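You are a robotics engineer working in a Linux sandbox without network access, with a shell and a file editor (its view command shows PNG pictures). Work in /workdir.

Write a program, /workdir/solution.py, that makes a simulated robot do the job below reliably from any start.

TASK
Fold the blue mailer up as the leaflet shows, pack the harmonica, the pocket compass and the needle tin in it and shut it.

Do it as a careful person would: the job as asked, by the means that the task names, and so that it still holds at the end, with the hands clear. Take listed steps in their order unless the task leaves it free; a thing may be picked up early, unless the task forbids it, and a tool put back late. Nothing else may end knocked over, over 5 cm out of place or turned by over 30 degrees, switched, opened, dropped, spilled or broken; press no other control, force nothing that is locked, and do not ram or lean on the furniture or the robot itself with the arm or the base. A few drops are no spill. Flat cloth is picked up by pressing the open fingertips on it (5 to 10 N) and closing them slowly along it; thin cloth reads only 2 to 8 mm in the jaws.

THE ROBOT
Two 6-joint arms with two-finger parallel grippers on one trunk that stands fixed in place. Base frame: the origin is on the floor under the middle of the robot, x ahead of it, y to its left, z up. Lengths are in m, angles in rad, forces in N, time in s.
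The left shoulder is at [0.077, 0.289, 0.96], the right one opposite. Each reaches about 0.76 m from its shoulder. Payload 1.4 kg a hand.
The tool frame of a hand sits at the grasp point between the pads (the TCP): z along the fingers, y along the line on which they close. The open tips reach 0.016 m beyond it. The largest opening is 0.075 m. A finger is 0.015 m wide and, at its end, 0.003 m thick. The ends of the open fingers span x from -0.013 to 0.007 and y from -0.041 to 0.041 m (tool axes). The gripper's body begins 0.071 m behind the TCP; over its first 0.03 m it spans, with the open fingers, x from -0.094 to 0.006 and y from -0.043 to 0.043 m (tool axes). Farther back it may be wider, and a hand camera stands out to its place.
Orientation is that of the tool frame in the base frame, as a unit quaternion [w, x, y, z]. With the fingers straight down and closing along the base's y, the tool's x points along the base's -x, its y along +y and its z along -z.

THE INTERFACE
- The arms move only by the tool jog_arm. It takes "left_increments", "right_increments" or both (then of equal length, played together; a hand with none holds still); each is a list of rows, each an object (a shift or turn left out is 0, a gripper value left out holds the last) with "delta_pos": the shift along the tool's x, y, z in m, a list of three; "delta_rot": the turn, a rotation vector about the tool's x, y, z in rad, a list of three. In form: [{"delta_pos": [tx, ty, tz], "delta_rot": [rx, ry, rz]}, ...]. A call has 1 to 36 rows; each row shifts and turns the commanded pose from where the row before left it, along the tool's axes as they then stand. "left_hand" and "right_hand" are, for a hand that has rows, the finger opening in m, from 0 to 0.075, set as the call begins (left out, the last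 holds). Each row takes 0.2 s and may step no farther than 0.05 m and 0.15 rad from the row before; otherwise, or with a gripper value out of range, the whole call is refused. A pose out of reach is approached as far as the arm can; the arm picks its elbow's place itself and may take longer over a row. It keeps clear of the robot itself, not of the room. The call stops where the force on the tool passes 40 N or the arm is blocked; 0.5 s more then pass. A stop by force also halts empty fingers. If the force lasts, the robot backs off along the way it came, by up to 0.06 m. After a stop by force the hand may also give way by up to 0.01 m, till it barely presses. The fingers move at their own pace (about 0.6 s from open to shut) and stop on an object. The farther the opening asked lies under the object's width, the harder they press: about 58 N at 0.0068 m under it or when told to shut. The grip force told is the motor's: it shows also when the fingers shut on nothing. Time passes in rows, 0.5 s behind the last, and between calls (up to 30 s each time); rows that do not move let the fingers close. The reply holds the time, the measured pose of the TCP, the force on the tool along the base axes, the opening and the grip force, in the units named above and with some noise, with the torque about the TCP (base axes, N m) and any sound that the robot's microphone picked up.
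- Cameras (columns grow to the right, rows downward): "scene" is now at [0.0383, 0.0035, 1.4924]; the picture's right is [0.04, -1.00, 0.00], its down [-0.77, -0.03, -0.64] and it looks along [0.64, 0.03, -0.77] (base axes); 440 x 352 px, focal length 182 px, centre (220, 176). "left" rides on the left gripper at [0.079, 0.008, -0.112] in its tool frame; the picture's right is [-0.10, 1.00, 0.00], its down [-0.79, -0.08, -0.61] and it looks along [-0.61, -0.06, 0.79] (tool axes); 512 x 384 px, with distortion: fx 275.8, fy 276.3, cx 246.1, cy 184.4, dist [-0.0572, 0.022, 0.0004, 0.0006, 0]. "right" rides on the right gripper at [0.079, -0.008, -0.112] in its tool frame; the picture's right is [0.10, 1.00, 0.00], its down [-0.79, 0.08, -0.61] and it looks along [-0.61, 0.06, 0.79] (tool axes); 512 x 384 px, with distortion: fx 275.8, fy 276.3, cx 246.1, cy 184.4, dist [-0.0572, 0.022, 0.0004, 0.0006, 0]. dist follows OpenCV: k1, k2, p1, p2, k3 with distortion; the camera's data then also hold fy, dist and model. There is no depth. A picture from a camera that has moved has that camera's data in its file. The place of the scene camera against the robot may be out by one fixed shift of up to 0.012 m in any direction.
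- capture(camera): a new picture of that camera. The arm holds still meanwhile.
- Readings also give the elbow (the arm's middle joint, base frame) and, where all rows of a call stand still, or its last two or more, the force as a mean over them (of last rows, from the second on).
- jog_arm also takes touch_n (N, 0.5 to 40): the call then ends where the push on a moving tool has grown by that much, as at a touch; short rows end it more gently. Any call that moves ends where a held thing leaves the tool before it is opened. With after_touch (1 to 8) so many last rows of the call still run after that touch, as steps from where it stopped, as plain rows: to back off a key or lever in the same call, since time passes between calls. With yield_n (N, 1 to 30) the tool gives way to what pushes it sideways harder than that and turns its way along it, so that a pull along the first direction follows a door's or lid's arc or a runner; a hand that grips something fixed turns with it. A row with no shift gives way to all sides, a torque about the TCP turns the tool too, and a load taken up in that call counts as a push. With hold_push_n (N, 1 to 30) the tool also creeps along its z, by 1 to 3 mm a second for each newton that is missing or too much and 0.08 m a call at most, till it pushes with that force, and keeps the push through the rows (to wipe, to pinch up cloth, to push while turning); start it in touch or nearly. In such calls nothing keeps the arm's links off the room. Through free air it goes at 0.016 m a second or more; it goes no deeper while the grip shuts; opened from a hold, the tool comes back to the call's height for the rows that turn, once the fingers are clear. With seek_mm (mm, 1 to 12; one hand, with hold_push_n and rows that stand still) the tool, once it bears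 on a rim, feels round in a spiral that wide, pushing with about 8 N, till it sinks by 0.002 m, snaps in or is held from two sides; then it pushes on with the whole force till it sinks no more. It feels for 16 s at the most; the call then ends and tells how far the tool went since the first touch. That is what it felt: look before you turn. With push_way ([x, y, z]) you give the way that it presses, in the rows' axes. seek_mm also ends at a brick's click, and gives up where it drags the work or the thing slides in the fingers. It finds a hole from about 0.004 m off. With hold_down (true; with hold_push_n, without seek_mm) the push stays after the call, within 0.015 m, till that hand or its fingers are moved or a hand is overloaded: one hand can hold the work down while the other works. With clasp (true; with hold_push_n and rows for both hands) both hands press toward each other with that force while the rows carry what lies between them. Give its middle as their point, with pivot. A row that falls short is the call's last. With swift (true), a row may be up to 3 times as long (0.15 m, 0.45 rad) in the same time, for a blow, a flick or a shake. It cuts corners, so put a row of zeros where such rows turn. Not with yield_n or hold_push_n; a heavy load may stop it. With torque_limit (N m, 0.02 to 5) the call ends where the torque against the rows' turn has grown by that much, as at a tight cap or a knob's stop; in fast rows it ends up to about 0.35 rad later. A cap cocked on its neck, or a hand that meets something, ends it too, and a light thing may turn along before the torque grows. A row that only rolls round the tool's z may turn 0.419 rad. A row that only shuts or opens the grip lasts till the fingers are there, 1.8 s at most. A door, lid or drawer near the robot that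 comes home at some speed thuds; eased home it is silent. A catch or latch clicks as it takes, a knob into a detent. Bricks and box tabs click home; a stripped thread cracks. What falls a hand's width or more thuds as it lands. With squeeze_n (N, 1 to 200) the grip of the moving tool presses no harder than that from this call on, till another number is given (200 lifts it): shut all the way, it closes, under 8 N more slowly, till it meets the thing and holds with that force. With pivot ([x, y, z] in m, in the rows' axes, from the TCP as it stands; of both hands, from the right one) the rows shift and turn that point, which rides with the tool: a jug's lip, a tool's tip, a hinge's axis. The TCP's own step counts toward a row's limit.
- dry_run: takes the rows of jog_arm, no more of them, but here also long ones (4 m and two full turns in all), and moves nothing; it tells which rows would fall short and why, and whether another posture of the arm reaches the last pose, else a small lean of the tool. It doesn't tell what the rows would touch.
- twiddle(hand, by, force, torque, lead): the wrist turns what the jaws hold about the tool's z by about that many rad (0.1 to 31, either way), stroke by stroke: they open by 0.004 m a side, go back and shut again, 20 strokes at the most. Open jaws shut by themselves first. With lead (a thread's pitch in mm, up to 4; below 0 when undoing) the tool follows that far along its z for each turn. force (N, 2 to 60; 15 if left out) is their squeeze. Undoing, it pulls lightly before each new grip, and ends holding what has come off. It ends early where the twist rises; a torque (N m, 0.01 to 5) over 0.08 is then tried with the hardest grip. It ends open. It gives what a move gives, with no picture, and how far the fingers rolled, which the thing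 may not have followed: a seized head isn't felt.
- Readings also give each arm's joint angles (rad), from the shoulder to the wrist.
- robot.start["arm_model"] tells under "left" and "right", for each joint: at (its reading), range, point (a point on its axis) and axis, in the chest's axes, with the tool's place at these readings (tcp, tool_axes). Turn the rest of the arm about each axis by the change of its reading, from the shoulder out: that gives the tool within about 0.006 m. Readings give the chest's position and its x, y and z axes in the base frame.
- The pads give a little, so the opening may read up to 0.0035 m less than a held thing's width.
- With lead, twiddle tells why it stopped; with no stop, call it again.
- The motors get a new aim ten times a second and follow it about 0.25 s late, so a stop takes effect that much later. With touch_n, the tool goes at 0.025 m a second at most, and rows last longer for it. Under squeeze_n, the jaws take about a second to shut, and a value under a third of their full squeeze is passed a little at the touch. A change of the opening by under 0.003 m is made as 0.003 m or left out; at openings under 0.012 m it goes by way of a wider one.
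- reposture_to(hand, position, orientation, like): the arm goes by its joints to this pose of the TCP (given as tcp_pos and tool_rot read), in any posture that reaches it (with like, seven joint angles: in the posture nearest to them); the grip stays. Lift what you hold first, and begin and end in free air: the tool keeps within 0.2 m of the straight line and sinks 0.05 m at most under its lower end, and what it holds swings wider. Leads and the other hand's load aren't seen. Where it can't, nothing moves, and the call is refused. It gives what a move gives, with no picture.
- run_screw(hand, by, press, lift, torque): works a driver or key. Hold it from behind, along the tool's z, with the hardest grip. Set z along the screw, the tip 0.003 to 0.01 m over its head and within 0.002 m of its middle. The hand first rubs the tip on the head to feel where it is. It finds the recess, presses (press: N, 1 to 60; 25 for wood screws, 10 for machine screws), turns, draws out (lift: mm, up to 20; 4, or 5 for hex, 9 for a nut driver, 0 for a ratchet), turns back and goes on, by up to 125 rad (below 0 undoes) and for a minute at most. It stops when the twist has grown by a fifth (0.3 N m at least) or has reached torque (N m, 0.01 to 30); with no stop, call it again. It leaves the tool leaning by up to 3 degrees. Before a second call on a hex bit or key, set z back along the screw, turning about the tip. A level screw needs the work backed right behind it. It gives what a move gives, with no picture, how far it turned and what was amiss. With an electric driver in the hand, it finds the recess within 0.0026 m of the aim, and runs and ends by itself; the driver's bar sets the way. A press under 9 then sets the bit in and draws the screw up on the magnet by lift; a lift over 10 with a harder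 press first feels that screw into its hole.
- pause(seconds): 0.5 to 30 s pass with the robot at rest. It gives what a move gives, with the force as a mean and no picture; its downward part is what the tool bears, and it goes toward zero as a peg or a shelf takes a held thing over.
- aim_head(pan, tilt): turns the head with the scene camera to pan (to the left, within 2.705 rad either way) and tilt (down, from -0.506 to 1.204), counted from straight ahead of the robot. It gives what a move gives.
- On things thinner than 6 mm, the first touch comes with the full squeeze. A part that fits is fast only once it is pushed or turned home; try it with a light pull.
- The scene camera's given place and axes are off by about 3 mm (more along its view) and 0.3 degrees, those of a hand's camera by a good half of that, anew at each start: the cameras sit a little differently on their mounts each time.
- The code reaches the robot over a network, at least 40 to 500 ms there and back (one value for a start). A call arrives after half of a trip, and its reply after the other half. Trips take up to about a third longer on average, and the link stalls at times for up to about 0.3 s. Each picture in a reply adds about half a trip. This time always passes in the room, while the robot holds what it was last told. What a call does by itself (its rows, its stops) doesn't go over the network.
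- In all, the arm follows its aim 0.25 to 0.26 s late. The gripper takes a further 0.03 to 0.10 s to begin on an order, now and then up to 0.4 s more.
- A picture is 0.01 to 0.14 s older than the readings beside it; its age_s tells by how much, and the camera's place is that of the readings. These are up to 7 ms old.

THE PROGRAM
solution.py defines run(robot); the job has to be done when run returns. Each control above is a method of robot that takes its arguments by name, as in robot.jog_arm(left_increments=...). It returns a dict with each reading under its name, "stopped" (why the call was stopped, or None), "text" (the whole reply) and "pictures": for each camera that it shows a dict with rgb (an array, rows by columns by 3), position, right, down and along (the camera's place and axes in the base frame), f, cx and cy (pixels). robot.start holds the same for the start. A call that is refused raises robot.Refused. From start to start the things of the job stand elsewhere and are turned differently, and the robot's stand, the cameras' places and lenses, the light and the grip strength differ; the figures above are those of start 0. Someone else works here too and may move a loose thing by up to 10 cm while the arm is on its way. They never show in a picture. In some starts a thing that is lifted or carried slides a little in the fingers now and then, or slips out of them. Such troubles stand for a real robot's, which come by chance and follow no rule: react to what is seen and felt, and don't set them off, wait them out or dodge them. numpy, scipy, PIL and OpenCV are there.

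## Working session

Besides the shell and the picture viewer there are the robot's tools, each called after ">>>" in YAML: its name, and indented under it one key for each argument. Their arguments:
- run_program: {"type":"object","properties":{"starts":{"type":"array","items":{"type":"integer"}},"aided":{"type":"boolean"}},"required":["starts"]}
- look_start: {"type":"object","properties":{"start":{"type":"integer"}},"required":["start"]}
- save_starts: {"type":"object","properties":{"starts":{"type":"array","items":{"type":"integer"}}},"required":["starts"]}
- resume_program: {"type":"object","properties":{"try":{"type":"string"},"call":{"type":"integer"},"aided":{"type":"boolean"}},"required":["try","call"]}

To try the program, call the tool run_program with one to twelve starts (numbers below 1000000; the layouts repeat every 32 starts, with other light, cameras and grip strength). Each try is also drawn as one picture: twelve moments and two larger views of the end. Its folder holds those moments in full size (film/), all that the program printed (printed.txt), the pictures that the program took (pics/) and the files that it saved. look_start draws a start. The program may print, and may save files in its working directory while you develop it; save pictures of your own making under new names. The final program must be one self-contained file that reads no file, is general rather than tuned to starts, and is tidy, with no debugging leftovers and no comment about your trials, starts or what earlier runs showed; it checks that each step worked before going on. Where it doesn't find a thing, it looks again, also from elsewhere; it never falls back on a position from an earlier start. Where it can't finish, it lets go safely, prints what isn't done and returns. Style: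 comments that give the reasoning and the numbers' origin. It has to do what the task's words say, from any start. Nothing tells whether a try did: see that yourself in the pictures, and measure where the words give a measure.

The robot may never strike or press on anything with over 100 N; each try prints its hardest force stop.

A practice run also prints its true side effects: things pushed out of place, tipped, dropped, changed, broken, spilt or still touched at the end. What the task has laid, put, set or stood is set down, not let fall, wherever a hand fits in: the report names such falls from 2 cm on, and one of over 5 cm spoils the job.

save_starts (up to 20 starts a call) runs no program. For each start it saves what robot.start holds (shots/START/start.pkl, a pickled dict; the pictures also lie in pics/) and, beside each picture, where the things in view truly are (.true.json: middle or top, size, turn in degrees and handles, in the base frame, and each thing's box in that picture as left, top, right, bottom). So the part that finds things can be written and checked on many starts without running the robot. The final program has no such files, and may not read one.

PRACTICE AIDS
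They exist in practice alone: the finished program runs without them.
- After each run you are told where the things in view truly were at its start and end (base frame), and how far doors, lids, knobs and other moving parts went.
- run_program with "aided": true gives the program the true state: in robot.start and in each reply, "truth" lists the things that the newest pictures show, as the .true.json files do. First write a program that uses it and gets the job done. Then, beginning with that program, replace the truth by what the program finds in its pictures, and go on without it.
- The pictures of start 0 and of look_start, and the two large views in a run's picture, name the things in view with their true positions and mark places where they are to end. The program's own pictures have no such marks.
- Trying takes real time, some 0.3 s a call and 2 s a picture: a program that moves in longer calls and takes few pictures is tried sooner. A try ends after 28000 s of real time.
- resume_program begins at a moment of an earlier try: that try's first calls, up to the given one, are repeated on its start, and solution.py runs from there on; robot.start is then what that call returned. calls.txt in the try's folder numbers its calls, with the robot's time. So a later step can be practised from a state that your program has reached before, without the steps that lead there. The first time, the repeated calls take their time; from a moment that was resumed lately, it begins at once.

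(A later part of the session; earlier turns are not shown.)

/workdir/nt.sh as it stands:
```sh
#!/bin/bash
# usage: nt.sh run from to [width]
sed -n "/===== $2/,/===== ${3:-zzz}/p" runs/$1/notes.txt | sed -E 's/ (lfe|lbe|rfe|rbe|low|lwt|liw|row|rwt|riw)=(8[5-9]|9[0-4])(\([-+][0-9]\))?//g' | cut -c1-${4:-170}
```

```bash
cd /workdir; ./nt.sh 078_start34 right_wing "" 200 | head -70
```

```text
1104 ===== right_wing
1111 M pinch<pinch_tuck err 4 0 -0.1 (prior -4 1 -0.1) fw=90 bw=90 l=-9(+3) tf=31(-7) llw=101(+9) rlw=-0(-4) misfit 0.13
1121    pinch tuck flap left 2.7
1127 M push_flap<fold_wing err 2 -1 0.2 (prior 8 0 -0.1) fw=90 bw=90 l=-2(+3) tf=10 llw=101(+9) misfit 0.08
1164 M check<fold_wing err -1 -3 -0.2 (prior -11 -4 0.2) fw=90 bw=91 tf=5(+4) llw=101(+12) rlw=92(-8) misfit 0.07
1177 == checkpoint right_wing t 1457.0
1177 ===== shut
1184 M back_up<close_lid err -35 -0 0.4 (prior -30 -15 1.0) fw=90 bw=91 l=34(-37) tf=12(+38) llw=101(+12) rlw=91(-6) misfit 0.08
1195 M close_lid<shut err -4 -2 1.3 (prior -2 -2 11.4) fw=90 bw=91 l=34(-29) tf=12(+37) llw=101(+12) rlw=91(-6) misfit 0.04
1201 M close_lid<shut err -2 -0 -0.4 (prior -4 -2 1.3) fw=90 bw=91 l=34 tf=12(+20) llw=101(+11) rlw=91(-6) misfit 0.02
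1207 M close_lid<shut err -1 -1 -0.8 (prior -2 -0 -0.4) fw=90 bw=91 l=34 tf=12 llw=101(+12) rlw=91(-9) misfit 0.01
1211   w 0 fw=90 bw=91 l=36 tf=16 llw=101 rlw=91 box [1. 1.] 0.0 | at [-35   7 171] push [-0.6 -0.  -0.8] lag [ 0  1 -2]
1213   w 2 fw=90 bw=91 l=39 tf=17 llw=101 rlw=91 box [-0.  1.] 0.0 | at [-40   7 163] push [-0.8  0.  -2.4] lag [2 1 1]
1215   w 4 fw=90 bw=91 l=41 tf=18 llw=101 rlw=91 box [-0.  1.] 0.0 | at [-41   7 157] push [-0.5 -0.  -2.7] lag [1 1 2]
1217   w 6 fw=90 bw=91 l=42 tf=18 llw=101 rlw=91 box [-0.  1.] 0.0 | at [-40   6 154] push [-0.2 -0.  -2.2] lag [-2  2  0]
1219   w 8 fw=90 bw=91 l=44 tf=18 llw=101 rlw=91 box [-0.  1.] 0.0 | at [-40   6 151] push [-0.1  0.  -2.3] lag [-3  2 -2]
1221   w 10 fw=90 bw=91 l=47 tf=19 llw=101 rlw=91 box [-0.  1.] 0.0 | at [-42   6 144] push [ 0.1  0.  -3. ] lag [-3  2 -1]
1223   w 12 fw=90 bw=91 l=49 tf=19 llw=101 rlw=91 box [-0.  1.] 0.0 | at [-42   6 139] push [ 0.2  0.  -3.1] lag [-4  2 -2]
1225   w 14 fw=90 bw=91 l=55 tf=19 llw=101 rlw=91 box [-0.  1.] 0.0 | at [-43   6 127] push [ 0.4 -0.  -3.5] lag [-3  2  4]
1227   w 16 fw=90 bw=91 l=57 tf=19 llw=101 rlw=91 box [-0.  1.] 0.0 | at [-44   6 123] push [ 0.2 -0.  -2. ] lag [-1  2  3]
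1229   w 18 fw=90 bw=91 l=57 tf=19 llw=101 rlw=91 box [-0.  1.] 0.0 | at [-41   6 122] push [ 0.2  0.  -1. ] lag [-1  2 -1]
1231   w 20 fw=90 bw=91 l=53 tf=19 llw=101 rlw=91 box [-0.  1.] 0.0 | at [-34   6 129] push [-0.   0.  -1.4] lag [1 2 0]
1233   w 22 fw=90 bw=91 l=47 tf=19 llw=101 rlw=91 box [-0.  1.] 0.0 | at [-24   6 136] push [ 0.  -0.  -1.3] lag [0 2 0]
1235   w 24 fw=90 bw=91 l=41 tf=19 llw=101 rlw=91 box [-0.  1.] 0.0 | at [-13   7 142] push [-0.  -0.  -1.3] lag [0 1 1]
1237   w 26 fw=90 bw=91 l=36 tf=19 llw=101 rlw=91 box [-0.  1.] 0.0 | at [ -4   6 146] push [-0.2 -0.  -1.1] lag [2 2 2]
1239   w 28 fw=90 bw=91 l=36 tf=19 llw=101 rlw=91 box [-0.  1.] 0.0 | at [  9   6 150] push [-0.1  0.  -0.8] lag [0 2 0]
1241   w 40 fw=90 bw=91 l=36 tf=19 llw=101 rlw=91 box [-0.  1.] 0.0 | at [ 29   7 140] push [ 2.  -0.  -3.9] lag [-16   1   5]
1243   w 0 fw=90 bw=91 l=36 tf=19 llw=101 rlw=91 box [-0.  1.] 0.0 | at [  9   8 139] push [ 0.4  0.  -3. ] lag [-4  0  3]
1245   w 2 fw=90 bw=91 l=38 tf=19 llw=101 rlw=91 box [-0.  1.] 0.0 | at [ -1  10 134] push [ 0.2  0.  -3. ] lag [-2 -2  2]
1247   w 4 fw=90 bw=91 l=41 tf=19 llw=101 rlw=91 box [-0.  1.] 0.0 | at [ -5   9 131] push [ 0.5 -0.  -2.8] lag [-5 -1 -1]
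1249   w 6 fw=90 bw=91 l=46 tf=19 llw=101 rlw=91 box [-0.  1.] 0.0 | at [-10   9 126] push [ 0.7 -0.  -2.9] lag [-6 -1 -2]
1251   w 8 fw=90 bw=91 l=51 tf=19 llw=101 rlw=91 box [-0.  1.] 0.0 | at [-15   9 120] push [ 0.8 -0.  -3.1] lag [-7 -1 -4]
1253   w 10 fw=90 bw=91 l=57 tf=19 llw=101 rlw=91 box [-0.  1.] 0.0 | at [-20   9 113] push [ 0.9 -0.  -3.5] lag [-7 -1 -5]
1255   w 12 fw=90 bw=91 l=63 tf=19 llw=101 rlw=91 box [-0.  2.] 0.0 | at [-26   9 105] push [ 1.   0.  -4.2] lag [-6 -1 -5]
1257   w 14 fw=90 bw=91 l=70 tf=19 llw=101 rlw=91 box [-0.  2.] 0.0 | at [-30   9  95] push [ 1.3  0.  -5. ] lag [-4 -1 -3]
1259   w 16 fw=90 bw=91 l=74 tf=19 llw=101 rlw=91 box [-0.  2.] 0.0 | at [-32   9  90] push [ 1.5  0.  -5.4] lag [-4 -1 -4]
1261   w 18 fw=90 bw=91 l=78 tf=19 llw=101 rlw=91 box [-0.  2.] 0.0 | at [-33   9  84] push [ 2.1  0.  -5.6] lag [-4 -1 -5]
1263   w 20 fw=90 bw=91 l=81 tf=19 llw=101 rlw=91 box [-0.  2.] 0.0 | at [-34   9  79] push [ 3.1 -0.  -5.5] lag [-4 -1 -6]
1265   w 22 fw=90 bw=91 l=85 tf=19 llw=101 rlw=91 box [-0.  1.] 0.0 | at [-26  10  73] push [ 4.7 -0.  -5.3] lag [-11  -2  -6]
1267   w 24 fw=90 bw=91 l=87 tf=19 llw=101 rlw=91 box [-0.  1.] 0.0 | at [-27  10  70] push [ 2.6 -0.  -3.6] lag [-11  -2  -9]
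1269   w 26 fw=90 bw=91 l=87 tf=19 llw=101 rlw=91 box [-0.  1.] 0.0 | at [-27  10  70] push [ 2.6 -0.  -3.7] lag [-11  -2  -9]
1271   w 48 fw=90 bw=91 l=87 tf=17 llw=101 rlw=91 box [-8.  3.] 0.0 | at [ 3  9 91] push [-0.9  0.  -2.3] lag [-5 -1 -5]
1273   w 54 fw=90 bw=91 l=87 tf=16 llw=101 rlw=91 box [-10.   3.] 0.0 | at [-8  8 82] push [-1.1  0.  -2.8] lag [6 0 4]
1275   w 66 fw=90 bw=91 l=83 tf=17 llw=101 rlw=91 box [-10.   3.] 0.0 | at [-11   9  80] push [-0.7 -0.  -2.4] lag [ 9 -1  6]
1277   w 0 fw=90 bw=91 l=86 tf=18 llw=101 rlw=91 box [-10.   3.] 0.0 | at [-13   9  73] push [-0.4 -0.  -3.1] lag [ 9 -1  7]
1279   w 2 fw=90 bw=91 l=87 tf=21 llw=101 rlw=91 box [-10.   3.] 0.0 | at [-13   8  71] push [ 0.1  0.  -1.7] lag [8 0 4]
1281   w 4 fw=90 bw=91 l=87 tf=31 llw=101 rlw=91 box [-5.  3.] 0.0 | at [-7  6 70] push [ 0.9  0.  -1.5] lag [ 1  2 -2]
1283   w 6 fw=91 bw=91 l=87 tf=37 llw=101 rlw=91 box [-5.  3.] 0.0 | at [-6  7 69] push [ 1.8 -0.  -2.4] lag [ 0  1 -6]
1285   w 8 fw=91 bw=91 l=87 tf=39 llw=101 rlw=91 box [-5.  3.] 0.0 | at [-6  7 68] push [ 2.9  0.  -5.2] lag [ 0  1 -7]
1293 M hold<press_lid err 1 -2 -0.0 (prior 2 -4 -5.8) fw=91 bw=91 l=53(+40) tf=22(+62) llw=101(+12) rlw=91(-14) misfit 0.04
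1299    lid height 66.1
1303 M check<shut err 1 -0 -0.1 (prior 1 -1 -0.0) fw=90 bw=91 l=55 tf=12(+81) llw=101(+15) rlw=91(-17) misfit 0.05
1303 1303 trouble: the lid stands at 55 degrees only @ check:1956<shut:2066
1309 M insist err 1 -1 -0.1 (prior 1 -0 -0.1) fw=90 bw=91 l=55 tf=12 llw=101(+17) rlw=91(-16) misfit 0.05
1315 M back_up<close_lid err -0 -3 -0.4 (prior 1 -1 -0.1) fw=90 bw=91 l=55 tf=12 llw=101(+17) rlw=91(-18) misfit 0.03
1326 M close_lid<shut err -0 -1 -0.6 (prior -0 -3 -0.4) fw=90 bw=91 l=55 tf=12 llw=101(+19) rlw=91(-19) misfit 0.00
1333   w 0 fw=90 bw=91 l=57 tf=17 llw=101 rlw=91 box [-0.  1.] 0.0 | at [-71  10 130] push [-0.3 -0.  -0.9] lag [ 5 -2  2]
1335   w 2 fw=90 bw=91 l=61 tf=17 llw=101 rlw=91 box [-0.  1.] 0.0 | at [-71   9 121] push [ 0.2  0.  -1.5] lag [ 3 -1  5]
1337   w 4 fw=90 bw=91 l=62 tf=18 llw=101 rlw=91 box [-0.  1.] 0.0 | at [-70   8 118] push [ 0.3  0.  -0.2] lag [2 0 3]
1339   w 6 fw=90 bw=91 l=64 tf=18 llw=101 rlw=91 box [-0.  1.] 0.0 | at [-69   6 113] push [0.2 0.  0.5] lag [1 2 2]
1341   w 8 fw=90 bw=91 l=67 tf=18 llw=101 rlw=91 box [-0.  1.] 0.0 | at [-69   7 108] push [0.2 0.  0.6] lag [2 2 2]
1343   w 10 fw=90 bw=91 l=69 tf=18 llw=101 rlw=91 box [-0.  1.] 0.0 | at [-68   7 102] push [0.4 0.  0.7] lag [1 1 3]
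1345   w 12 fw=90 bw=91 l=72 tf=19 llw=101 rlw=91 box [-0.  1.] 0.0 | at [-66   6  97] push [ 0.6 -0.   1. ] lag [1 2 2]
1347   w 14 fw=90 bw=91 l=73 tf=19 llw=101 rlw=91 box [-0.  1.] 0.0 | at [-62   5  94] push [0.8 0.  1.3] lag [-1  3  0]
1349   w 16 fw=90 bw=91 l=76 tf=19 llw=101 rlw=91 box [-0.  1.] 0.0 | at [-61   5  88] push [0.6 0.  1.4] lag [1 3 1]
1351   w 18 fw=90 bw=91 l=78 tf=19 llw=101 rlw=91 box [-0.  1.] 0.0 | at [-59   5  84] push [0.5 0.  1.7] lag [3 3 0]
1353   w 20 fw=90 bw=91 l=72 tf=19 llw=101 rlw=91 box [1. 1.] 0.0 | at [-47   4  96] push [1.  0.  1.4] lag [-4  4  1]
1355   w 22 fw=90 bw=91 l=65 tf=19 llw=101 rlw=91 box [1. 1.] 0.0 | at [-39   4 108] push [ 0.9 -0.   1.7] lag [-6  4  0]
1357   w 24 fw=90 bw=91 l=58 tf=19 llw=101 rlw=91 box [1. 1.] 0.0 | at [-30   3 119] push [ 0.9 -0.   1.5] lag [-7  5  0]
1359   w 26 fw=90 bw=91 l=55 tf=19 llw=101 rlw=91 box [1. 1.] 0.0 | at [-22   4 128] push [ 0.8 -0.   1.2] lag [-7  4  1]
```

```bash
cd /workdir; ./nt.sh 078_start60 right_wing "" 200 | head -70
```

```text
1139 ===== right_wing
1146 M pinch<pinch_tuck err 3 -2 -0.4 (prior 5 1 -0.1) fw=90 bw=90 tf=14(-5) llw=96(+8) misfit 0.15
1156    pinch tuck flap left 2.0
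1162 M push_flap<fold_wing err 1 -3 -0.8 (prior -0 -2 -0.4) fw=90 bw=89 l=-4 tf=14 llw=96(+8) misfit 0.05
1199 M check<fold_wing err 1 -4 0.2 (prior -10 -11 -0.8) fw=90 bw=90 tf=12 llw=96(+7) rlw=91 misfit 0.05
1207    >> 1499.9 stopped in row 24 (left hand): the arm was blocked; the commanded pose is now the measured one
1207    .. left ahead 119 mm 23 deg [ 1.  4.  4. 15.  1.  4.]
1208    >> 1502.0 stopped in row 5 (left hand): the arm was blocked; the commanded pose is now the measured one
1208    .. left ahead 118 mm 24 deg [ 0.  4.  2. 18.  0.  4.]
1214 == checkpoint right_wing t 1515.5
1214 ===== shut
1220 M back_up<close_lid err -1 -1 0.7 (prior 1 -1 1.0) fw=90 bw=89 tf=46 llw=96(+10) rlw=91(+4) misfit 0.02
1231 M close_lid<shut err 2 -2 0.1 (prior -1 -1 0.7) fw=90 bw=90 tf=46(-4) llw=96(+6) rlw=91(+4) misfit 0.11
1238   w 0 fw=90 bw=90 l=2 tf=50 llw=96 rlw=91 box [-2.  2.] 0.0 | at [ 20   9 191] push [-0.6  0.  -0.8] lag [ 3 -1 -2]
1240   w 2 fw=90 bw=90 l=3 tf=56 llw=96 rlw=91 box [-2.  2.] 0.0 | at [ 17   8 185] push [-0.6 -0.  -2.3] lag [ 1  0 -1]
1242   w 4 fw=90 bw=90 l=4 tf=64 llw=96 rlw=91 box [-2.  2.] 0.0 | at [ 13   8 180] push [-0.2 -0.  -3. ] lag [1 0 0]
1244   w 6 fw=90 bw=90 l=4 tf=69 llw=96 rlw=91 box [-2.  2.] 0.0 | at [ 12   9 177] push [ 0.3  0.  -3. ] lag [-1  0 -2]
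1246   w 8 fw=90 bw=90 l=4 tf=79 llw=96 rlw=91 box [-2.  2.] 0.0 | at [ 11   9 171] push [ 0.8 -0.  -3.5] lag [-3 -1 -2]
1248   w 10 fw=90 bw=90 l=4 tf=86 llw=96 rlw=91 box [-2.  2.] 0.0 | at [ 10   9 166] push [ 1.1 -0.  -3.8] lag [-4 -1 -3]
1250   w 12 fw=90 bw=90 l=4 tf=91 llw=96 rlw=91 box [-2.  2.] 0.0 | at [ 10   8 164] push [ 1.4 -0.  -4.4] lag [-3  0 -6]
1252   w 14 fw=90 bw=90 l=4 tf=118 llw=96 rlw=91 box [-2.  2.] 0.0 | at [ 14   9 149] push [ 1.8  0.  -5.2] lag [-5 -1  4]
1254   w 16 fw=90 bw=90 l=5 tf=121 llw=96 rlw=91 box [-2.  2.] 0.0 | at [ 14   9 147] push [ 1.4 -0.  -4. ] lag [-4 -1  3]
1256   w 40 fw=90 bw=90 l=0 tf=124 llw=96 rlw=91 box [-2.  2.] 0.0 | at [ 21   9 148] push [ 2.   0.  -3.9] lag [-9 -1 -3]
1258   w 0 fw=90 bw=90 l=7 tf=124 llw=96 rlw=91 box [-2.  2.] 0.0 | at [ 10   8 143] push [ 1.   0.  -4.3] lag [-4  0 -2]
1260   w 2 fw=90 bw=91 l=9 tf=123 llw=96 rlw=91 box [-2.  2.] 0.0 | at [ -3   9 135] push [ 0.5  0.  -4.7] lag [ 1 -1  1]
1262   w 4 fw=90 bw=91 l=11 tf=124 llw=96 rlw=91 box [-2.  2.] 0.0 | at [ -7   9 131] push [ 0.8  0.  -4.3] lag [-3 -1 -1]
1264   w 6 fw=90 bw=91 l=14 tf=125 llw=96 rlw=91 box [-2.  2.] 0.0 | at [-10   9 127] push [ 0.9 -0.  -4.2] lag [-6 -1 -4]
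1266   w 8 fw=90 bw=91 l=17 tf=126 llw=96 rlw=91 box [-2.  2.] 0.0 | at [-14   9 123] push [ 0.9  0.  -4.7] lag [-8 -1 -7]
1268   w 10 fw=90 bw=91 l=21 tf=129 llw=96 rlw=91 box [-3.  1.] 0.0 | at [-17   8 115] push [ 1.   0.  -5.7] lag [-11   0  -7]
1270   w 12 fw=90 bw=91 l=28 tf=129 llw=96 rlw=91 box [-3.  1.] 0.0 | at [-22   8 107] push [ 1.  0. -6.] lag [-9  0 -8]
1272   w 14 fw=90 bw=91 l=33 tf=130 llw=96 rlw=91 box [-3.  1.] 0.0 | at [-26   8 101] push [ 1.4 -0.  -5.9] lag [-8  0 -9]
1274   w 16 fw=90 bw=91 l=38 tf=131 llw=96 rlw=91 box [-3.  1.] 0.0 | at [-28   8  95] push [ 2.1  0.  -5.8] lag [-8  0 -9]
1276   w 18 fw=90 bw=91 l=42 tf=132 llw=96 rlw=91 box [-3.  1.] 0.0 | at [-29   9  88] push [ 2.7  0.  -5.7] lag [-8 -1 -9]
1278   w 20 fw=90 bw=91 l=47 tf=134 llw=96 rlw=91 box [-2.  1.] 0.0 | at [-29   8  82] push [ 3.1 -0.  -5.5] lag [-9  0 -9]
1280   w 22 fw=90 bw=91 l=52 tf=138 llw=96 rlw=91 box [-2.  1.] 0.0 | at [-25   8  72] push [ 3.1  0.  -5.3] lag [-13   0  -5]
1282   w 24 fw=90 bw=91 l=53 tf=138 llw=96 rlw=91 box [-2.  1.] 0.0 | at [-26   8  70] push [ 2.6 -0.  -3.1] lag [-13   0  -9]
1284   w 26 fw=90 bw=91 l=53 tf=138 llw=96 rlw=91 box [-2.  1.] 0.0 | at [-26   8  70] push [ 2.6 -0.  -2.7] lag [-13   0  -9]
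1286   w 48 fw=90 bw=91 l=42 tf=130 llw=96 rlw=91 box [-2.  1.] 0.0 | at [14  8 98] push [-0.9  0.  -2.3] lag [-16   0 -12]
1288   w 54 fw=90 bw=91 l=37 tf=124 llw=96 rlw=91 box [-3.  1.] 0.0 | at [16  8 99] push [-3.4 -0.  -2.1] lag [-18   0 -13]
1290   w 66 fw=90 bw=91 l=37 tf=109 llw=96 rlw=91 box [-4.  1.] 0.0 | at [15  8 97] push [-3.9 -0.  -3.1] lag [-18   0 -12]
1292   w 0 fw=90 bw=91 l=55 tf=105 llw=96 rlw=91 box [-6.  0.] 0.0 | at [13  7 96] push [-4.2  0.  -6. ] lag [-17   1 -16]
1294   w 2 fw=89 bw=91 l=56 tf=103 llw=96 rlw=91 box [-7.  0.] 0.0 | at [ 3  7 86] push [-3.9 -0.  -8.5] lag [ -9   1 -13]
1295    >> 1580.9 stopped in row 2 (left hand): the held thing left the tool; the commanded pose is now the measured one
1298   w 4 fw=90 bw=91 l=56 tf=104 llw=96 rlw=91 box [-7.  0.] 0.0 | at [ 4  6 87] push [-1.9  0.  -8.9] lag [-11   2 -19]
1300   w 6 fw=90 bw=90 l=57 tf=103 llw=96 rlw=91 box [-7.  0.] 0.0 | at [ 6  5 87] push [ 0.7  0.  -9. ] lag [-12   3 -26]
1302   w 8 fw=91 bw=90 l=58 tf=103 llw=96 rlw=91 box [-7.  0.] 0.0 | at [ 8  7 87] push [ 2.9  0.  -8.8] lag [-13   1 -27]
1311 M hold<press_lid err -10 52 89.6 (prior 7 72 90.1) fw=90 bw=90 l=25(+65) tf=172(-86) llw=96(+7) rlw=91(+4) misfit 0.43
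1314 M hold<press_lid err 39 17 -20.6 (prior 7 72 -89.9) fw=90 bw=90 l=25(+60) tf=172(-86) llw=96(+7) rlw=91(+4) misfit 0.26
1320 M hold<press_lid err 25 71 0.6 (prior 20 68 -0.6) fw=90 bw=91 l=-4(+90) tf=172(-84) llw=96(+7) rlw=91(+4) misfit 0.56
1323 M hold<press_lid err -1 -2 1.1 (prior 20 68 -0.6) fw=90 bw=91 l=-4(+93) tf=172(-87) llw=96(+7) rlw=91(+4) misfit 0.14
1329 M hold<press_lid err 18 52 -0.3 (prior 22 72 0.1) fw=90 bw=91 l=-5(+98) tf=172(-88) llw=96(+7) rlw=91(+4) misfit 0.48
1332 M hold<press_lid err -1 -3 1.0 (prior 22 72 0.1) fw=90 bw=91 l=-4(+94) tf=172(-89) llw=96(+7) rlw=91(+4) misfit 0.17
1332 1332 trouble: the left hand cannot reach [ 0.4 -0.2  0.8] (2 mm) @ posture:233<to:296<hold:1585<press_lid:1940<shut:2063
1340 M insist err -0 -1 1.0 (prior 16 -47 1.0) fw=90 bw=90 l=7 tf=104 llw=96(+6) rlw=91 misfit 0.07
1346 M back_up<close_lid err -1 -3 0.5 (prior -18 -12 -6.0) fw=90 bw=90 l=6 tf=122(-13) llw=96 rlw=72(+20) misfit 0.21
1349 M back_up<close_lid err 2 4 0.9 (prior -18 -12 -6.0) fw=90 bw=90 l=6 tf=122(-21) llw=96(+3) rlw=72(+20) misfit 0.20
1354 M back_up<close_lid err -1 -3 -0.0 (prior -3 -20 -9.1) fw=90 bw=89 l=7(-6) tf=119(-13) llw=96 rlw=73(+15) misfit 0.21
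1357 M back_up<close_lid err -1 4 1.0 (prior -3 -20 -9.1) fw=90 bw=89 l=7 tf=119(-12) llw=96 rlw=73(+15) misfit 0.20
1362 M back_up<close_lid err -1 -3 -0.0 (prior -4 -19 -7.0) fw=90 bw=89 l=5(-5) tf=118(-7) llw=96 rlw=74(+15) misfit 0.21
1365 M back_up<close_lid err -3 6 1.2 (prior -4 -19 -7.0) fw=90 bw=89 l=5 tf=118(-16) llw=96 rlw=74(+14) misfit 0.20
1370 1370 trouble: the left hand cannot reach [ 0.4 -0.   0.9] (19 mm) @ posture:233<travel:1078<approach:1567<close_lid:1921<shut:2062
1382 M insist err -0 0 0.5 (prior -6 -26 -8.8) fw=90 bw=89 l=6 tf=104 llw=96(+4) rlw=74(+12) misfit 0.06
1388 M back_up<close_lid err -1 -2 -0.1 (prior 5 -19 -8.5) fw=90 bw=89 l=4(-3) tf=119(-7) llw=96(+5) rlw=73(+15) misfit 0.24
1391 M back_up<close_lid err -19 48 -7.4 (prior 5 -19 -8.5) fw=90 bw=89 l=4 tf=118(-29) llw=96(+4) rlw=73(+12) misfit 0.17
1397 M back_up<close_lid err -2 -1 -0.7 (prior 8 -10 -16.4) fw=90 bw=89 l=6 tf=124(-29) llw=96(+6) rlw=74(+14) misfit 0.21
1400 M back_up<close_lid err -18 65 -22.0 (prior 8 -10 -16.4) fw=90 bw=89 l=6 tf=124(-48) llw=96(+4) rlw=74(+11) misfit 0.11
1406 M back_up<close_lid err -3 -8 -39.4 (prior 9 -2 -37.0) fw=90 bw=89 l=7(-3) tf=126(-50) llw=96(+5) rlw=74(+11) misfit 0.18
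1417 M close_lid<shut err 8 -10 -42.2 (prior -1 -9 -39.4) fw=90 bw=89 l=6(-9) tf=104(-28) llw=96(+5) rlw=74(+11) misfit 0.22
1420 M close_lid<shut err -40 24 -28.5 (prior -1 -9 -39.4) fw=90 bw=89 l=6 tf=104(-23) llw=96(+5) rlw=74(+11) misfit 0.16
1426 M close_lid<shut err -39 20 -27.0 (prior -40 24 -28.5) fw=90 bw=89 l=6 tf=104(-17) llw=96(+5) rlw=74(+25) misfit 0.16
```

```bash
cd /workdir; for s in 54 57 45 37; do echo "## $s"; ./nt.sh 078_start$s right_wing "" 200 | sed -E 's/fw=9[01] bw=[89][019] //; s/box \[.*\] 0.0//' | awk '/  w /{n++; if(n%2==0 && n<22) next} {print}' | cut -c1-130 | head -42; done
```

```text
## 54
1059 ===== right_wing
1066 M pinch<pinch_tuck err 2 -1 -0.5 (prior 0 2 -0.4) tf=14(-6) llw=93(+6) rwt=84(+6) riw=95(-5) misfit 0.15
1075    pinch tuck flap left 2.1
1081 M push_flap<fold_wing err 3 -1 -1.0 (prior -3 -2 -0.5) l=-4(+3) tf=15(-3) llw=93(+6) rwt=84(+6) riw=95(-5) misfit 0.06
1118 M check<fold_wing err 2 -3 -0.1 (prior -3 -6 -1.0) l=-4 tf=15 llw=93(+8) rwt=84(+6) riw=95(-5) rlw=94 misfit 0.06
1126    >> 1348.5 stopped in row 24 (left hand): the arm was blocked; the commanded pose is now the measured one
1127    >> 1350.6 stopped in row 5 (left hand): the arm was blocked; the commanded pose is now the measured one
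1127    .. left ahead 113 mm 22 deg [ 0.  3.  2. 17.  1.  3.]
1133 == checkpoint right_wing t 1364.1
1133 ===== shut
1140 M back_up<close_lid err 0 -1 0.6 (prior 1 -1 1.0) tf=47 llw=93(+12) rwt=84(+6) riw=95(-5) rlw=94(+3) misfit 0.02
1151 M close_lid<shut err 3 1 -0.7 (prior 2 0 0.6) tf=47(-6) llw=93(+12) rwt=84(+6) riw=95(-5) rlw=94(+3) misfit 0.07
1158   w 0 l=3 tf=53 llw=93 rlw=94  | at [ 16   8 187] push [-0.6  0.  -0.7] lag [6 0 1]
1162   w 4 l=4 tf=61 llw=93 rlw=94  | at [ 12   9 181] push [-0. -0. -2.] lag [ 2 -1  0]
1166   w 8 l=5 tf=74 llw=93 rlw=94  | at [  7   8 173] push [ 0.9  0.  -2.4] lag [ 0  0 -2]
1170   w 12 l=5 tf=92 llw=93 rlw=94  | at [  6   8 161] push [ 1.8 -0.  -3.3] lag [-1  0 -1]
1174   w 16 l=6 tf=121 llw=93 rlw=94  | at [ 10   9 145] push [ 1.8 -0.  -1.2] lag [ 0 -1  6]
1178   w 0 l=5 tf=121 llw=93 rlw=94  | at [  8   8 143] push [ 1.6  0.  -3.4] lag [-2  0 -2]
1182   w 4 l=10 tf=123 llw=93 rlw=94  | at [ -6   9 133] push [ 1.8  0.  -4. ] lag [-4 -1 -3]
1186   w 8 l=17 tf=126 llw=93 rlw=94  | at [-14   9 123] push [ 2.1  0.  -4.9] lag [-8 -1 -7]
1190   w 12 l=27 tf=129 llw=93 rlw=94  | at [-22   8 108] push [ 2.   0.  -6.4] lag [-9  0 -9]
1194   w 16 l=36 tf=131 llw=93 rlw=94  | at [-26   9  95] push [ 3.2  0.  -6.1] lag [ -9  -1 -10]
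1198   w 20 l=45 tf=132 llw=93 rlw=94  | at [-30   8  84] push [ 3.9  0.  -5.5] lag [ -8   0 -11]
1200   w 22 l=52 tf=138 llw=93 rlw=94  | at [-25   9  71] push [ 4.9 -0.  -5.3] lag [-13  -1  -4]
1202   w 24 l=54 tf=138 llw=93 rlw=94  | at [-25   8  68] push [ 2.5  0.  -2.3] lag [-13   0  -7]
1204   w 26 l=54 tf=138 llw=93 rlw=94  | at [-25   9  69] push [ 2.4  0.  -0.7] lag [-13  -1  -7]
1206   w 48 l=61 tf=127 llw=93 rlw=94  | at [ 4  7 87] push [-0.9  0.  -2.3] lag [-6  1 -1]
1208   w 54 l=65 tf=116 llw=93 rlw=94  | at [-1  6 84] push [-2.9  0.  -0.7] lag [-1  2  3]
1210   w 66 l=67 tf=105 llw=93 rlw=94  | at [-3  7 82] push [-2.6  0.   0.1] lag [0 1 5]
1212   w 0 l=72 tf=103 llw=93 rlw=94  | at [-4  7 78] push [-2.7 -0.  -0.4] lag [-1  1  3]
1214   w 2 l=78 tf=100 llw=93 rlw=94  | at [-5  7 74] push [-2.5 -0.   0.4] lag [-1  1  1]
1216   w 4 l=84 tf=95 llw=93 rlw=94  | at [-5  7 70] push [-2.5 -0.   0.6] lag [-1  1 -1]
1218   w 6 fw=89 bw=91 l=91 tf=88 llw=93 rlw=94  | at [-6  7 64] push [-2.5 -0.   0.4] lag [-1  1 -1]
1220   w 8 fw=89 bw=91 l=91 tf=88 llw=93 rlw=94  | at [-6  7 64] push [-2.5  0.   0.3] lag [-1  1 -2]
1229 M hold<press_lid err 1 1 -0.3 (prior 11 1 -1.7) fw=89 bw=91 l=91 tf=88(-4) llw=93(+12) rwt=84(+6) riw=95(-5) rlw=94(+3) misfi
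1236    lid height 60.7
1240 M check<shut err -0 0 -0.2 (prior 1 1 -0.3) fw=89 bw=91 l=91(+10) tf=88(-9) llw=93(+12) rwt=84(+6) riw=95(-5) rlw=94(+3) misf
1240 == checkpoint shut t None
## 57
1185 ===== right_wing
1192 M pinch<pinch_tuck err 1 -1 -0.0 (prior 2 4 0.1) tf=16(-5) llw=99(+7) rwt=83(+7) riw=96(-6) rlw=0(-5) misfit 0.12
1202    pinch tuck flap left 2.1
1207 M push_flap<fold_wing err 3 1 -0.6 (prior 0 -1 -0.0) l=-5 tf=16 llw=99(+7) rwt=83(+7) riw=96(-6) misfit 0.06
1242 M check<fold_wing err 2 -1 -0.2 (prior -9 -6 -1.6) tf=13 llw=99(+9) rwt=83(+7) riw=96(-6) rlw=92(-4) misfit 0.06
1250    >> 1606.4 stopped in row 24 (left hand): the arm was blocked; the commanded pose is now the measured one
1250    .. left ahead 115 mm 22 deg [ 0.  4.  3. 15.  1.  3.]
1251    >> 1608.6 stopped in row 5 (left hand): the arm was blocked; the commanded pose is now the measured one
1251    .. left ahead 115 mm 23 deg [-0.  3.  2. 18.  0.  4.]
1257 == checkpoint right_wing t 1622.5
1257 ===== shut
1264 M back_up<close_lid err -0 -0 0.4 (prior 0 -2 -0.0) tf=47(+3) llw=99(+9) rwt=83(+7) riw=96(-6) rlw=92 misfit 0.02
1275 M close_lid<shut err 1 1 -0.6 (prior -0 -0 0.4) tf=47(-6) llw=99(+6) rwt=83(+7) riw=96(-6) rlw=92(-11) misfit 0.07
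1282   w 0 l=1 tf=52 llw=99 rlw=92  | at [ 18  11 192] push [-0.6  0.  -0.7] lag [ 7 -3 -2]
1286   w 4 l=2 tf=63 llw=99 rlw=92  | at [ 14   9 182] push [ 0.5  0.  -2.6] lag [ 3 -1 -1]
1290   w 8 l=2 tf=73 llw=99 rlw=92  | at [ 13   9 175] push [ 1.4  0.  -2.9] lag [-3 -1 -3]
1294   w 12 l=2 tf=92 llw=99 rlw=92  | at [ 11   9 163] push [ 1.9  0.  -3.9] lag [-4 -1 -2]
1298   w 16 l=4 tf=116 llw=99 rlw=92  | at [ 13  10 147] push [ 2.4 -0.  -5. ] lag [-3 -2  3]
1302   w 0 l=8 tf=116 llw=99 rlw=92  | at [  7   9 145] push [ 1.8 -0.  -4.6] lag [-2 -1 -3]
1306   w 4 l=20 tf=116 llw=99 rlw=92  | at [-12   9 131] push [ 1.9 -0.  -5.7] lag [ 2 -1 -1]
1310   w 8 l=28 tf=116 llw=98 rlw=92  | at [-24  10 118] push [ 2.7 -0.  -5.6] lag [ 2 -2 -2]
1314   w 12 l=44 tf=111 llw=98 rlw=92  | at [-35  10 100] push [ 3.3 -0.  -6.4] lag [ 4 -2 -1]
1318   w 16 l=52 tf=113 llw=98 rlw=92  | at [-38  10  88] push [ 4.2  0.  -6.3] lag [ 2 -2 -3]
1322   w 20 l=58 tf=116 llw=98 rlw=92  | at [-39  10  78] push [ 5.   0.  -5.6] lag [ 1 -2 -5]
1324   w 22 l=68 tf=115 llw=98 rlw=92  | at [-39  10  66] push [ 5.4 -0.  -5.2] lag [ 1 -2  1]
1326   w 24 l=71 tf=116 llw=98 rlw=92  | at [-37   9  62] push [ 5.8  0.  -4.7] lag [ 0 -1 -1]
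1328   w 26 l=71 tf=116 llw=98 rlw=92  | at [-37   9  61] push [ 5.8  0.  -4.9] lag [ 0 -1  0]
1330   w 48 fw=89 bw=91 l=70 tf=104 llw=98 rlw=92  | at [-4  9 84] push [-0.9  0.  -2.3] lag [ 2 -1  2]
1332   w 54 fw=88 bw=91 l=67 tf=104 llw=98 rlw=92  | at [-1  9 85] push [-0.9  0.  -2. ] lag [-1 -1  1]
1334   w 66 fw=89 bw=91 l=69 tf=104 llw=98 rlw=92  | at [-3  9 84] push [-1.5 -0.  -1.2] lag [ 0 -1  2]
1336   w 0 fw=89 bw=91 l=76 tf=101 llw=98 rlw=92  | at [-10   8  77] push [-2.2 -0.  -2. ] lag [6 0 4]
1338   w 2 fw=89 bw=91 l=80 tf=98 llw=98 rlw=92  | at [-11   8  73] push [-1.6 -0.  -1.9] lag [5 0 2]
1340   w 4 fw=89 bw=91 l=88 tf=92 llw=98 rlw=92  | at [-11   8  66] push [-0.7  0.  -2.2] lag [5 0 3]
1342   w 6 fw=89 bw=91 l=92 tf=88 llw=98 rlw=92  | at [-11   8  62] push [ 0.1  0.  -2.2] lag [5 0 0]
1344   w 8 fw=89 bw=91 l=92 tf=88 llw=98 rlw=92  | at [-10  10  62] push [ 1.1  0.  -3. ] lag [ 4 -2 -1]
1353 M hold<press_lid err 0 2 0.2 (prior 7 -1 -2.6) fw=89 bw=91 l=92 tf=88(-4) llw=98(+7) rwt=83(+8) riw=97(-7) rlw=92(-11) misfit
1359    lid height 59.5
1363 M check<shut err 1 -2 0.2 (prior 0 2 0.2) fw=89 bw=91 l=92(+5) tf=88(-6) llw=98(+7) rwt=82(+8) riw=97(-7) rlw=92(-11) misfit 
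1363 == checkpoint shut t None
## 45
1116 ===== right_wing
1123 M pinch<pinch_tuck err 1 -2 -0.5 (prior 2 1 -0.5) l=-7 tf=16(-3) llw=102(+7) rlw=0(-6) misfit 0.13
1133    pinch tuck flap left 1.9
1139 M push_flap<fold_wing err 2 -2 -1.2 (prior 0 -3 -0.5) l=-8 tf=19 llw=102(+7) misfit 0.07
1176 M check<fold_wing err -0 -3 -0.6 (prior -2 -5 -1.2) l=-7 tf=18 llw=102(+9) rlw=96(-4) misfit 0.06
1184    >> 1529.4 stopped in row 24 (left hand): the arm was blocked; the commanded pose is now the measured one
1184    .. left ahead 115 mm 22 deg [ 1.  4.  4. 14.  0.  2.]
1185    >> 1531.6 stopped in row 5 (left hand): the arm was blocked; the commanded pose is now the measured one
1185    .. left ahead 115 mm 23 deg [ 0.  4.  2. 17. -0.  3.]
1191 == checkpoint right_wing t 1545.6
1191 ===== shut
1197 M back_up<close_lid err -0 -0 -0.1 (prior -8 -3 -1.0) l=-7 tf=47(+10) llw=102(+9) rlw=96 misfit 0.02
1208 M close_lid<shut err 2 -0 -0.8 (prior 7 -0 1.9) l=-7(+4) tf=47(-6) llw=102(+7) rlw=96 misfit 0.09
1215   w 0 l=-5 tf=61 llw=102 rlw=96  | at [ 21  10 191] push [-0.6  0.  -0.7] lag [10 -2  0]
1219   w 4 l=-5 tf=71 llw=102 rlw=96  | at [ 18  10 183] push [ 0.7  0.  -2.1] lag [ 5 -2  1]
1223   w 8 l=-6 tf=82 llw=102 rlw=96  | at [ 18  10 176] push [ 1.7  0.  -1.9] lag [-2 -2 -2]
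1227   w 12 l=-5 tf=93 llw=102 rlw=96  | at [ 15  10 166] push [ 1.9  0.  -2.3] lag [-3 -2 -4]
1231   w 16 l=-4 tf=114 llw=102 rlw=96  | at [ 15  10 151] push [ 2.2  0.  -3.1] lag [-5 -2 -1]
1235   w 0 l=11 tf=115 llw=102 rlw=96  | at [ -5   9 139] push [ 1.6  0.  -4.9] lag [10 -1  3]
1239   w 4 l=15 tf=115 llw=102 rlw=96  | at [ -9  11 135] push [ 3.   0.  -4.5] lag [ 0 -3 -4]
1243   w 8 l=30 tf=115 llw=102 rlw=96  | at [-27  10 117] push [ 3.2  0.  -4.8] lag [ 5 -2 -1]
1247   w 12 l=45 tf=111 llw=102 rlw=96  | at [-38  11 100] push [ 3.7  0.  -5.5] lag [ 7 -3 -1]
1251   w 16 l=53 tf=114 llw=102 rlw=96  | at [-41  13  86] push [ 4.2  0.  -6.3] lag [ 5 -5 -1]
1255   w 20 l=59 tf=115 llw=102 rlw=96  | at [-43  12  77] push [ 5.   0.  -5.6] lag [ 5 -4 -3]
1257   w 22 l=75 tf=112 llw=101 rlw=96  | at [-43  13  59] push [ 5.4 -0.  -5.2] lag [ 5 -5  8]
1259   w 24 l=76 tf=115 llw=101 rlw=96  | at [-41  13  58] push [ 4.7  0.  -2.6] lag [ 3 -5  4]
1261   w 26 l=76 tf=115 llw=101 rlw=96  | at [-41  13  58] push [ 4.7  0.  -1.9] lag [ 3 -5  4]
1263   w 48 fw=87 bw=90 l=75 tf=104 llw=101 rlw=96  | at [-6 12 79] push [-0.9 -0.  -2.3] lag [ 4 -4  7]
1265   w 54 fw=88 bw=90 l=77 tf=99 llw=101 rlw=96  | at [-10  13  76] push [-1.7  0.  -0.5] lag [ 7 -5 10]
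1267   w 66 fw=89 bw=90 l=76 tf=100 llw=101 rlw=96  | at [-15  13  74] push [-1.9  0.   2. ] lag [13 -5 13]
1269   w 0 fw=89 bw=91 l=80 tf=98 llw=101 rlw=96  | at [-16  12  71] push [-2.2 -0.   1.6] lag [12 -4 10]
1271   w 2 fw=89 bw=91 l=80 tf=98 llw=101 rlw=96  | at [-17  12  71] push [-2.3 -0.   1.4] lag [11 -4  5]
1273   w 4 fw=89 bw=91 l=81 tf=98 llw=101 rlw=96  | at [-17  12  70] push [-1.1 -0.   1.1] lag [10 -4 -1]
1275   w 6 l=81 tf=98 llw=101 rlw=96  | at [-16  12  70] push [ 1.3 -0.  -1.3] lag [10 -4 -7]
1277   w 8 l=81 tf=98 llw=101 rlw=96  | at [-15  13  69] push [ 2.9  0.  -6.3] lag [ 9 -5 -9]
1286 M hold<press_lid err -0 3 0.2 (prior 27 -4 -2.8) l=80(+12) tf=98(-14) llw=101(+7) rlw=96 misfit 0.01
1292 M hold<press_lid err -1 4 0.2 (prior -0 3 0.2) l=80(+12) tf=98(-14) llw=101(+7) rlw=96 misfit 0.04
1299    lid height 58.6
1303 M check<shut err -0 -1 0.1 (prior -1 4 0.2) fw=89 bw=91 l=91(+4) tf=88(-5) llw=101(+7) rlw=96 misfit 0.02
1303 == checkpoint shut t None
## 37
1062 ===== right_wing
1069 M pinch<pinch_tuck err 3 -3 -0.2 (prior 2 1 0.3) l=-6(+4) tf=16(-5) llw=103(+7) rwt=82(+9) riw=97(-7) misfit 0.15
1079    pinch tuck flap left 2.2
1085 M push_flap<fold_wing err 4 -1 0.2 (prior 3 -4 -0.2) l=-5(+3) tf=14(-3) llw=103(+8) rwt=82(+9) riw=97(-7) misfit 0.07
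1122 M check<fold_wing err 2 -2 0.1 (prior 3 -2 -0.8) l=-5 tf=13(+3) llw=103(+8) rwt=82(+9) riw=97(-7) rlw=101 misfit 0.06
1135 == checkpoint right_wing t 1574.8
1135 ===== shut
1142 M back_up<close_lid err 1 -1 0.2 (prior 14 -11 1.0) l=-5 tf=48 llw=103(+8) rwt=82(+9) riw=97(-7) rlw=101(+4) misfit 0.03
1148 M back_up<close_lid err 1 -1 0.1 (prior 1 -1 0.2) l=-5 tf=48 llw=103(+8) rwt=82(+9) riw=97(-7) rlw=101(+4) misfit 0.02
1158 M close_lid<shut err 3 -2 -0.5 (prior 1 -1 0.1) l=-5(+3) tf=48(-11) llw=103(+7) rwt=82(+9) riw=97(-7) rlw=101(+7) misfit 0.07
1165   w 0 l=-3 tf=54 llw=103 rlw=101  | at [ 27   7 192] push [-0.7 -0.  -0.6] lag [3 1 0]
1169   w 4 l=-1 tf=63 llw=103 rlw=101  | at [ 20   7 185] push [-0.4  0.  -2.1] lag [1 1 0]
1173   w 8 l=-1 tf=74 llw=103 rlw=101  | at [ 17   7 177] push [ 0.3  0.  -2.5] lag [-3  1 -1]
1177   w 12 l=0 tf=90 llw=103 rlw=101  | at [ 12   7 166] push [ 0.7 -0.  -2.9] lag [-3  1 -1]
1181   w 16 l=0 tf=103 llw=103 rlw=101  | at [ 13   7 157] push [ 1.1  0.  -3.5] lag [-3  1 -4]
1185   w 40 l=-2 tf=115 llw=102 rlw=101 box [-3.  2.] 1.0 | at [ 18   6 152] push [ 2.  -0.  -3.9] lag [-6  2 -6]
1189   w 2 l=16 tf=115 llw=102 rlw=101  | at [ -7   7 138] push [ 1.3  0.  -5.9] lag [ 5  1 -2]
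1193   w 6 l=29 tf=115 llw=102 rlw=101  | at [-23   7 123] push [ 2.3  0.  -5.7] lag [7 1 0]
1197   w 10 l=39 tf=115 llw=102 rlw=101  | at [-30   9 107] push [ 3.3  0.  -5.3] lag [ 3 -1  1]
1201   w 14 l=48 tf=115 llw=102 rlw=101  | at [-33   8  95] push [ 4.  -0.  -5.6] lag [ 0  0 -3]
1205   w 18 l=55 tf=115 llw=102 rlw=101  | at [-34   8  85] push [ 4.6 -0.  -5.9] lag [-2  0 -6]
1207   w 20 l=63 tf=115 llw=102 rlw=101  | at [-34   8  75] push [ 5.  -0.  -5.6] lag [-4  0 -2]
1209   w 22 l=66 tf=115 llw=102 rlw=101  | at [-34   8  70] push [ 4.7 -0.  -5. ] lag [-4  0 -3]
1210    >> 1646.8 stopped in row 2 (left hand): the held thing left the tool; the commanded pose is now the measured one
1213   w 24 l=73 tf=115 llw=102 rlw=101  | at [-35   8  62] push [ 4.7  0.  -4.8] lag [-3  0 -1]
1215   w 26 l=73 tf=114 llw=102 rlw=101  | at [-35   8  62] push [ 3.8  0.  -4.3] lag [-3  0 -1]
1217   w 48 fw=89 bw=90 l=68 tf=104 llw=102 rlw=101  | at [ 1  7 88] push [-0.9  0.  -2.3] lag [-3  1 -2]
1219   w 54 fw=89 bw=91 l=71 tf=103 llw=102 rlw=101  | at [-2  7 85] push [-1.2 -0.  -2.4] lag [0 1 1]
1221   w 66 fw=89 bw=91 l=73 tf=102 llw=102 rlw=101  | at [-7  9 82] push [-1.6  0.  -1.8] lag [ 5 -1  4]
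1223   w 0 fw=89 bw=91 l=77 tf=100 llw=102 rlw=101  | at [-9  8 78] push [-1.6 -0.  -2.7] lag [5 0 2]
1225   w 2 fw=89 bw=91 l=84 tf=96 llw=102 rlw=101  | at [-10   9  71] push [-0.8 -0.  -2.9] lag [ 4 -1  3]
1227   w 4 fw=89 bw=91 l=88 tf=92 llw=102 rlw=101  | at [-10   9  67] push [-0.3 -0.  -2.5] lag [ 4 -1  1]
1229   w 6 fw=89 bw=91 l=92 tf=88 llw=102 rlw=101  | at [-10   9  63] push [ 0.5  0.  -2.7] lag [ 3 -1 -1]
1231   w 8 fw=89 bw=91 l=92 tf=88 llw=102 rlw=101  | at [-9 11 63] push [ 1.4 -0.  -3.6] lag [ 3 -3 -2]
1240 M hold<press_lid err -2 1 0.5 (prior -1 -4 -0.5) fw=89 bw=91 l=92 tf=88(-4) llw=102(+7) rwt=82(+9) riw=97(-7) rlw=101(+8) mis
1246    lid height 60.4
1250 M check<shut err 0 -1 0.4 (prior -2 1 0.5) fw=89 bw=91 l=92(+14) tf=88(-12) llw=102(+7) rwt=82(+9) riw=97(-7) rlw=101(+8) mis
1250 == checkpoint shut t None
```

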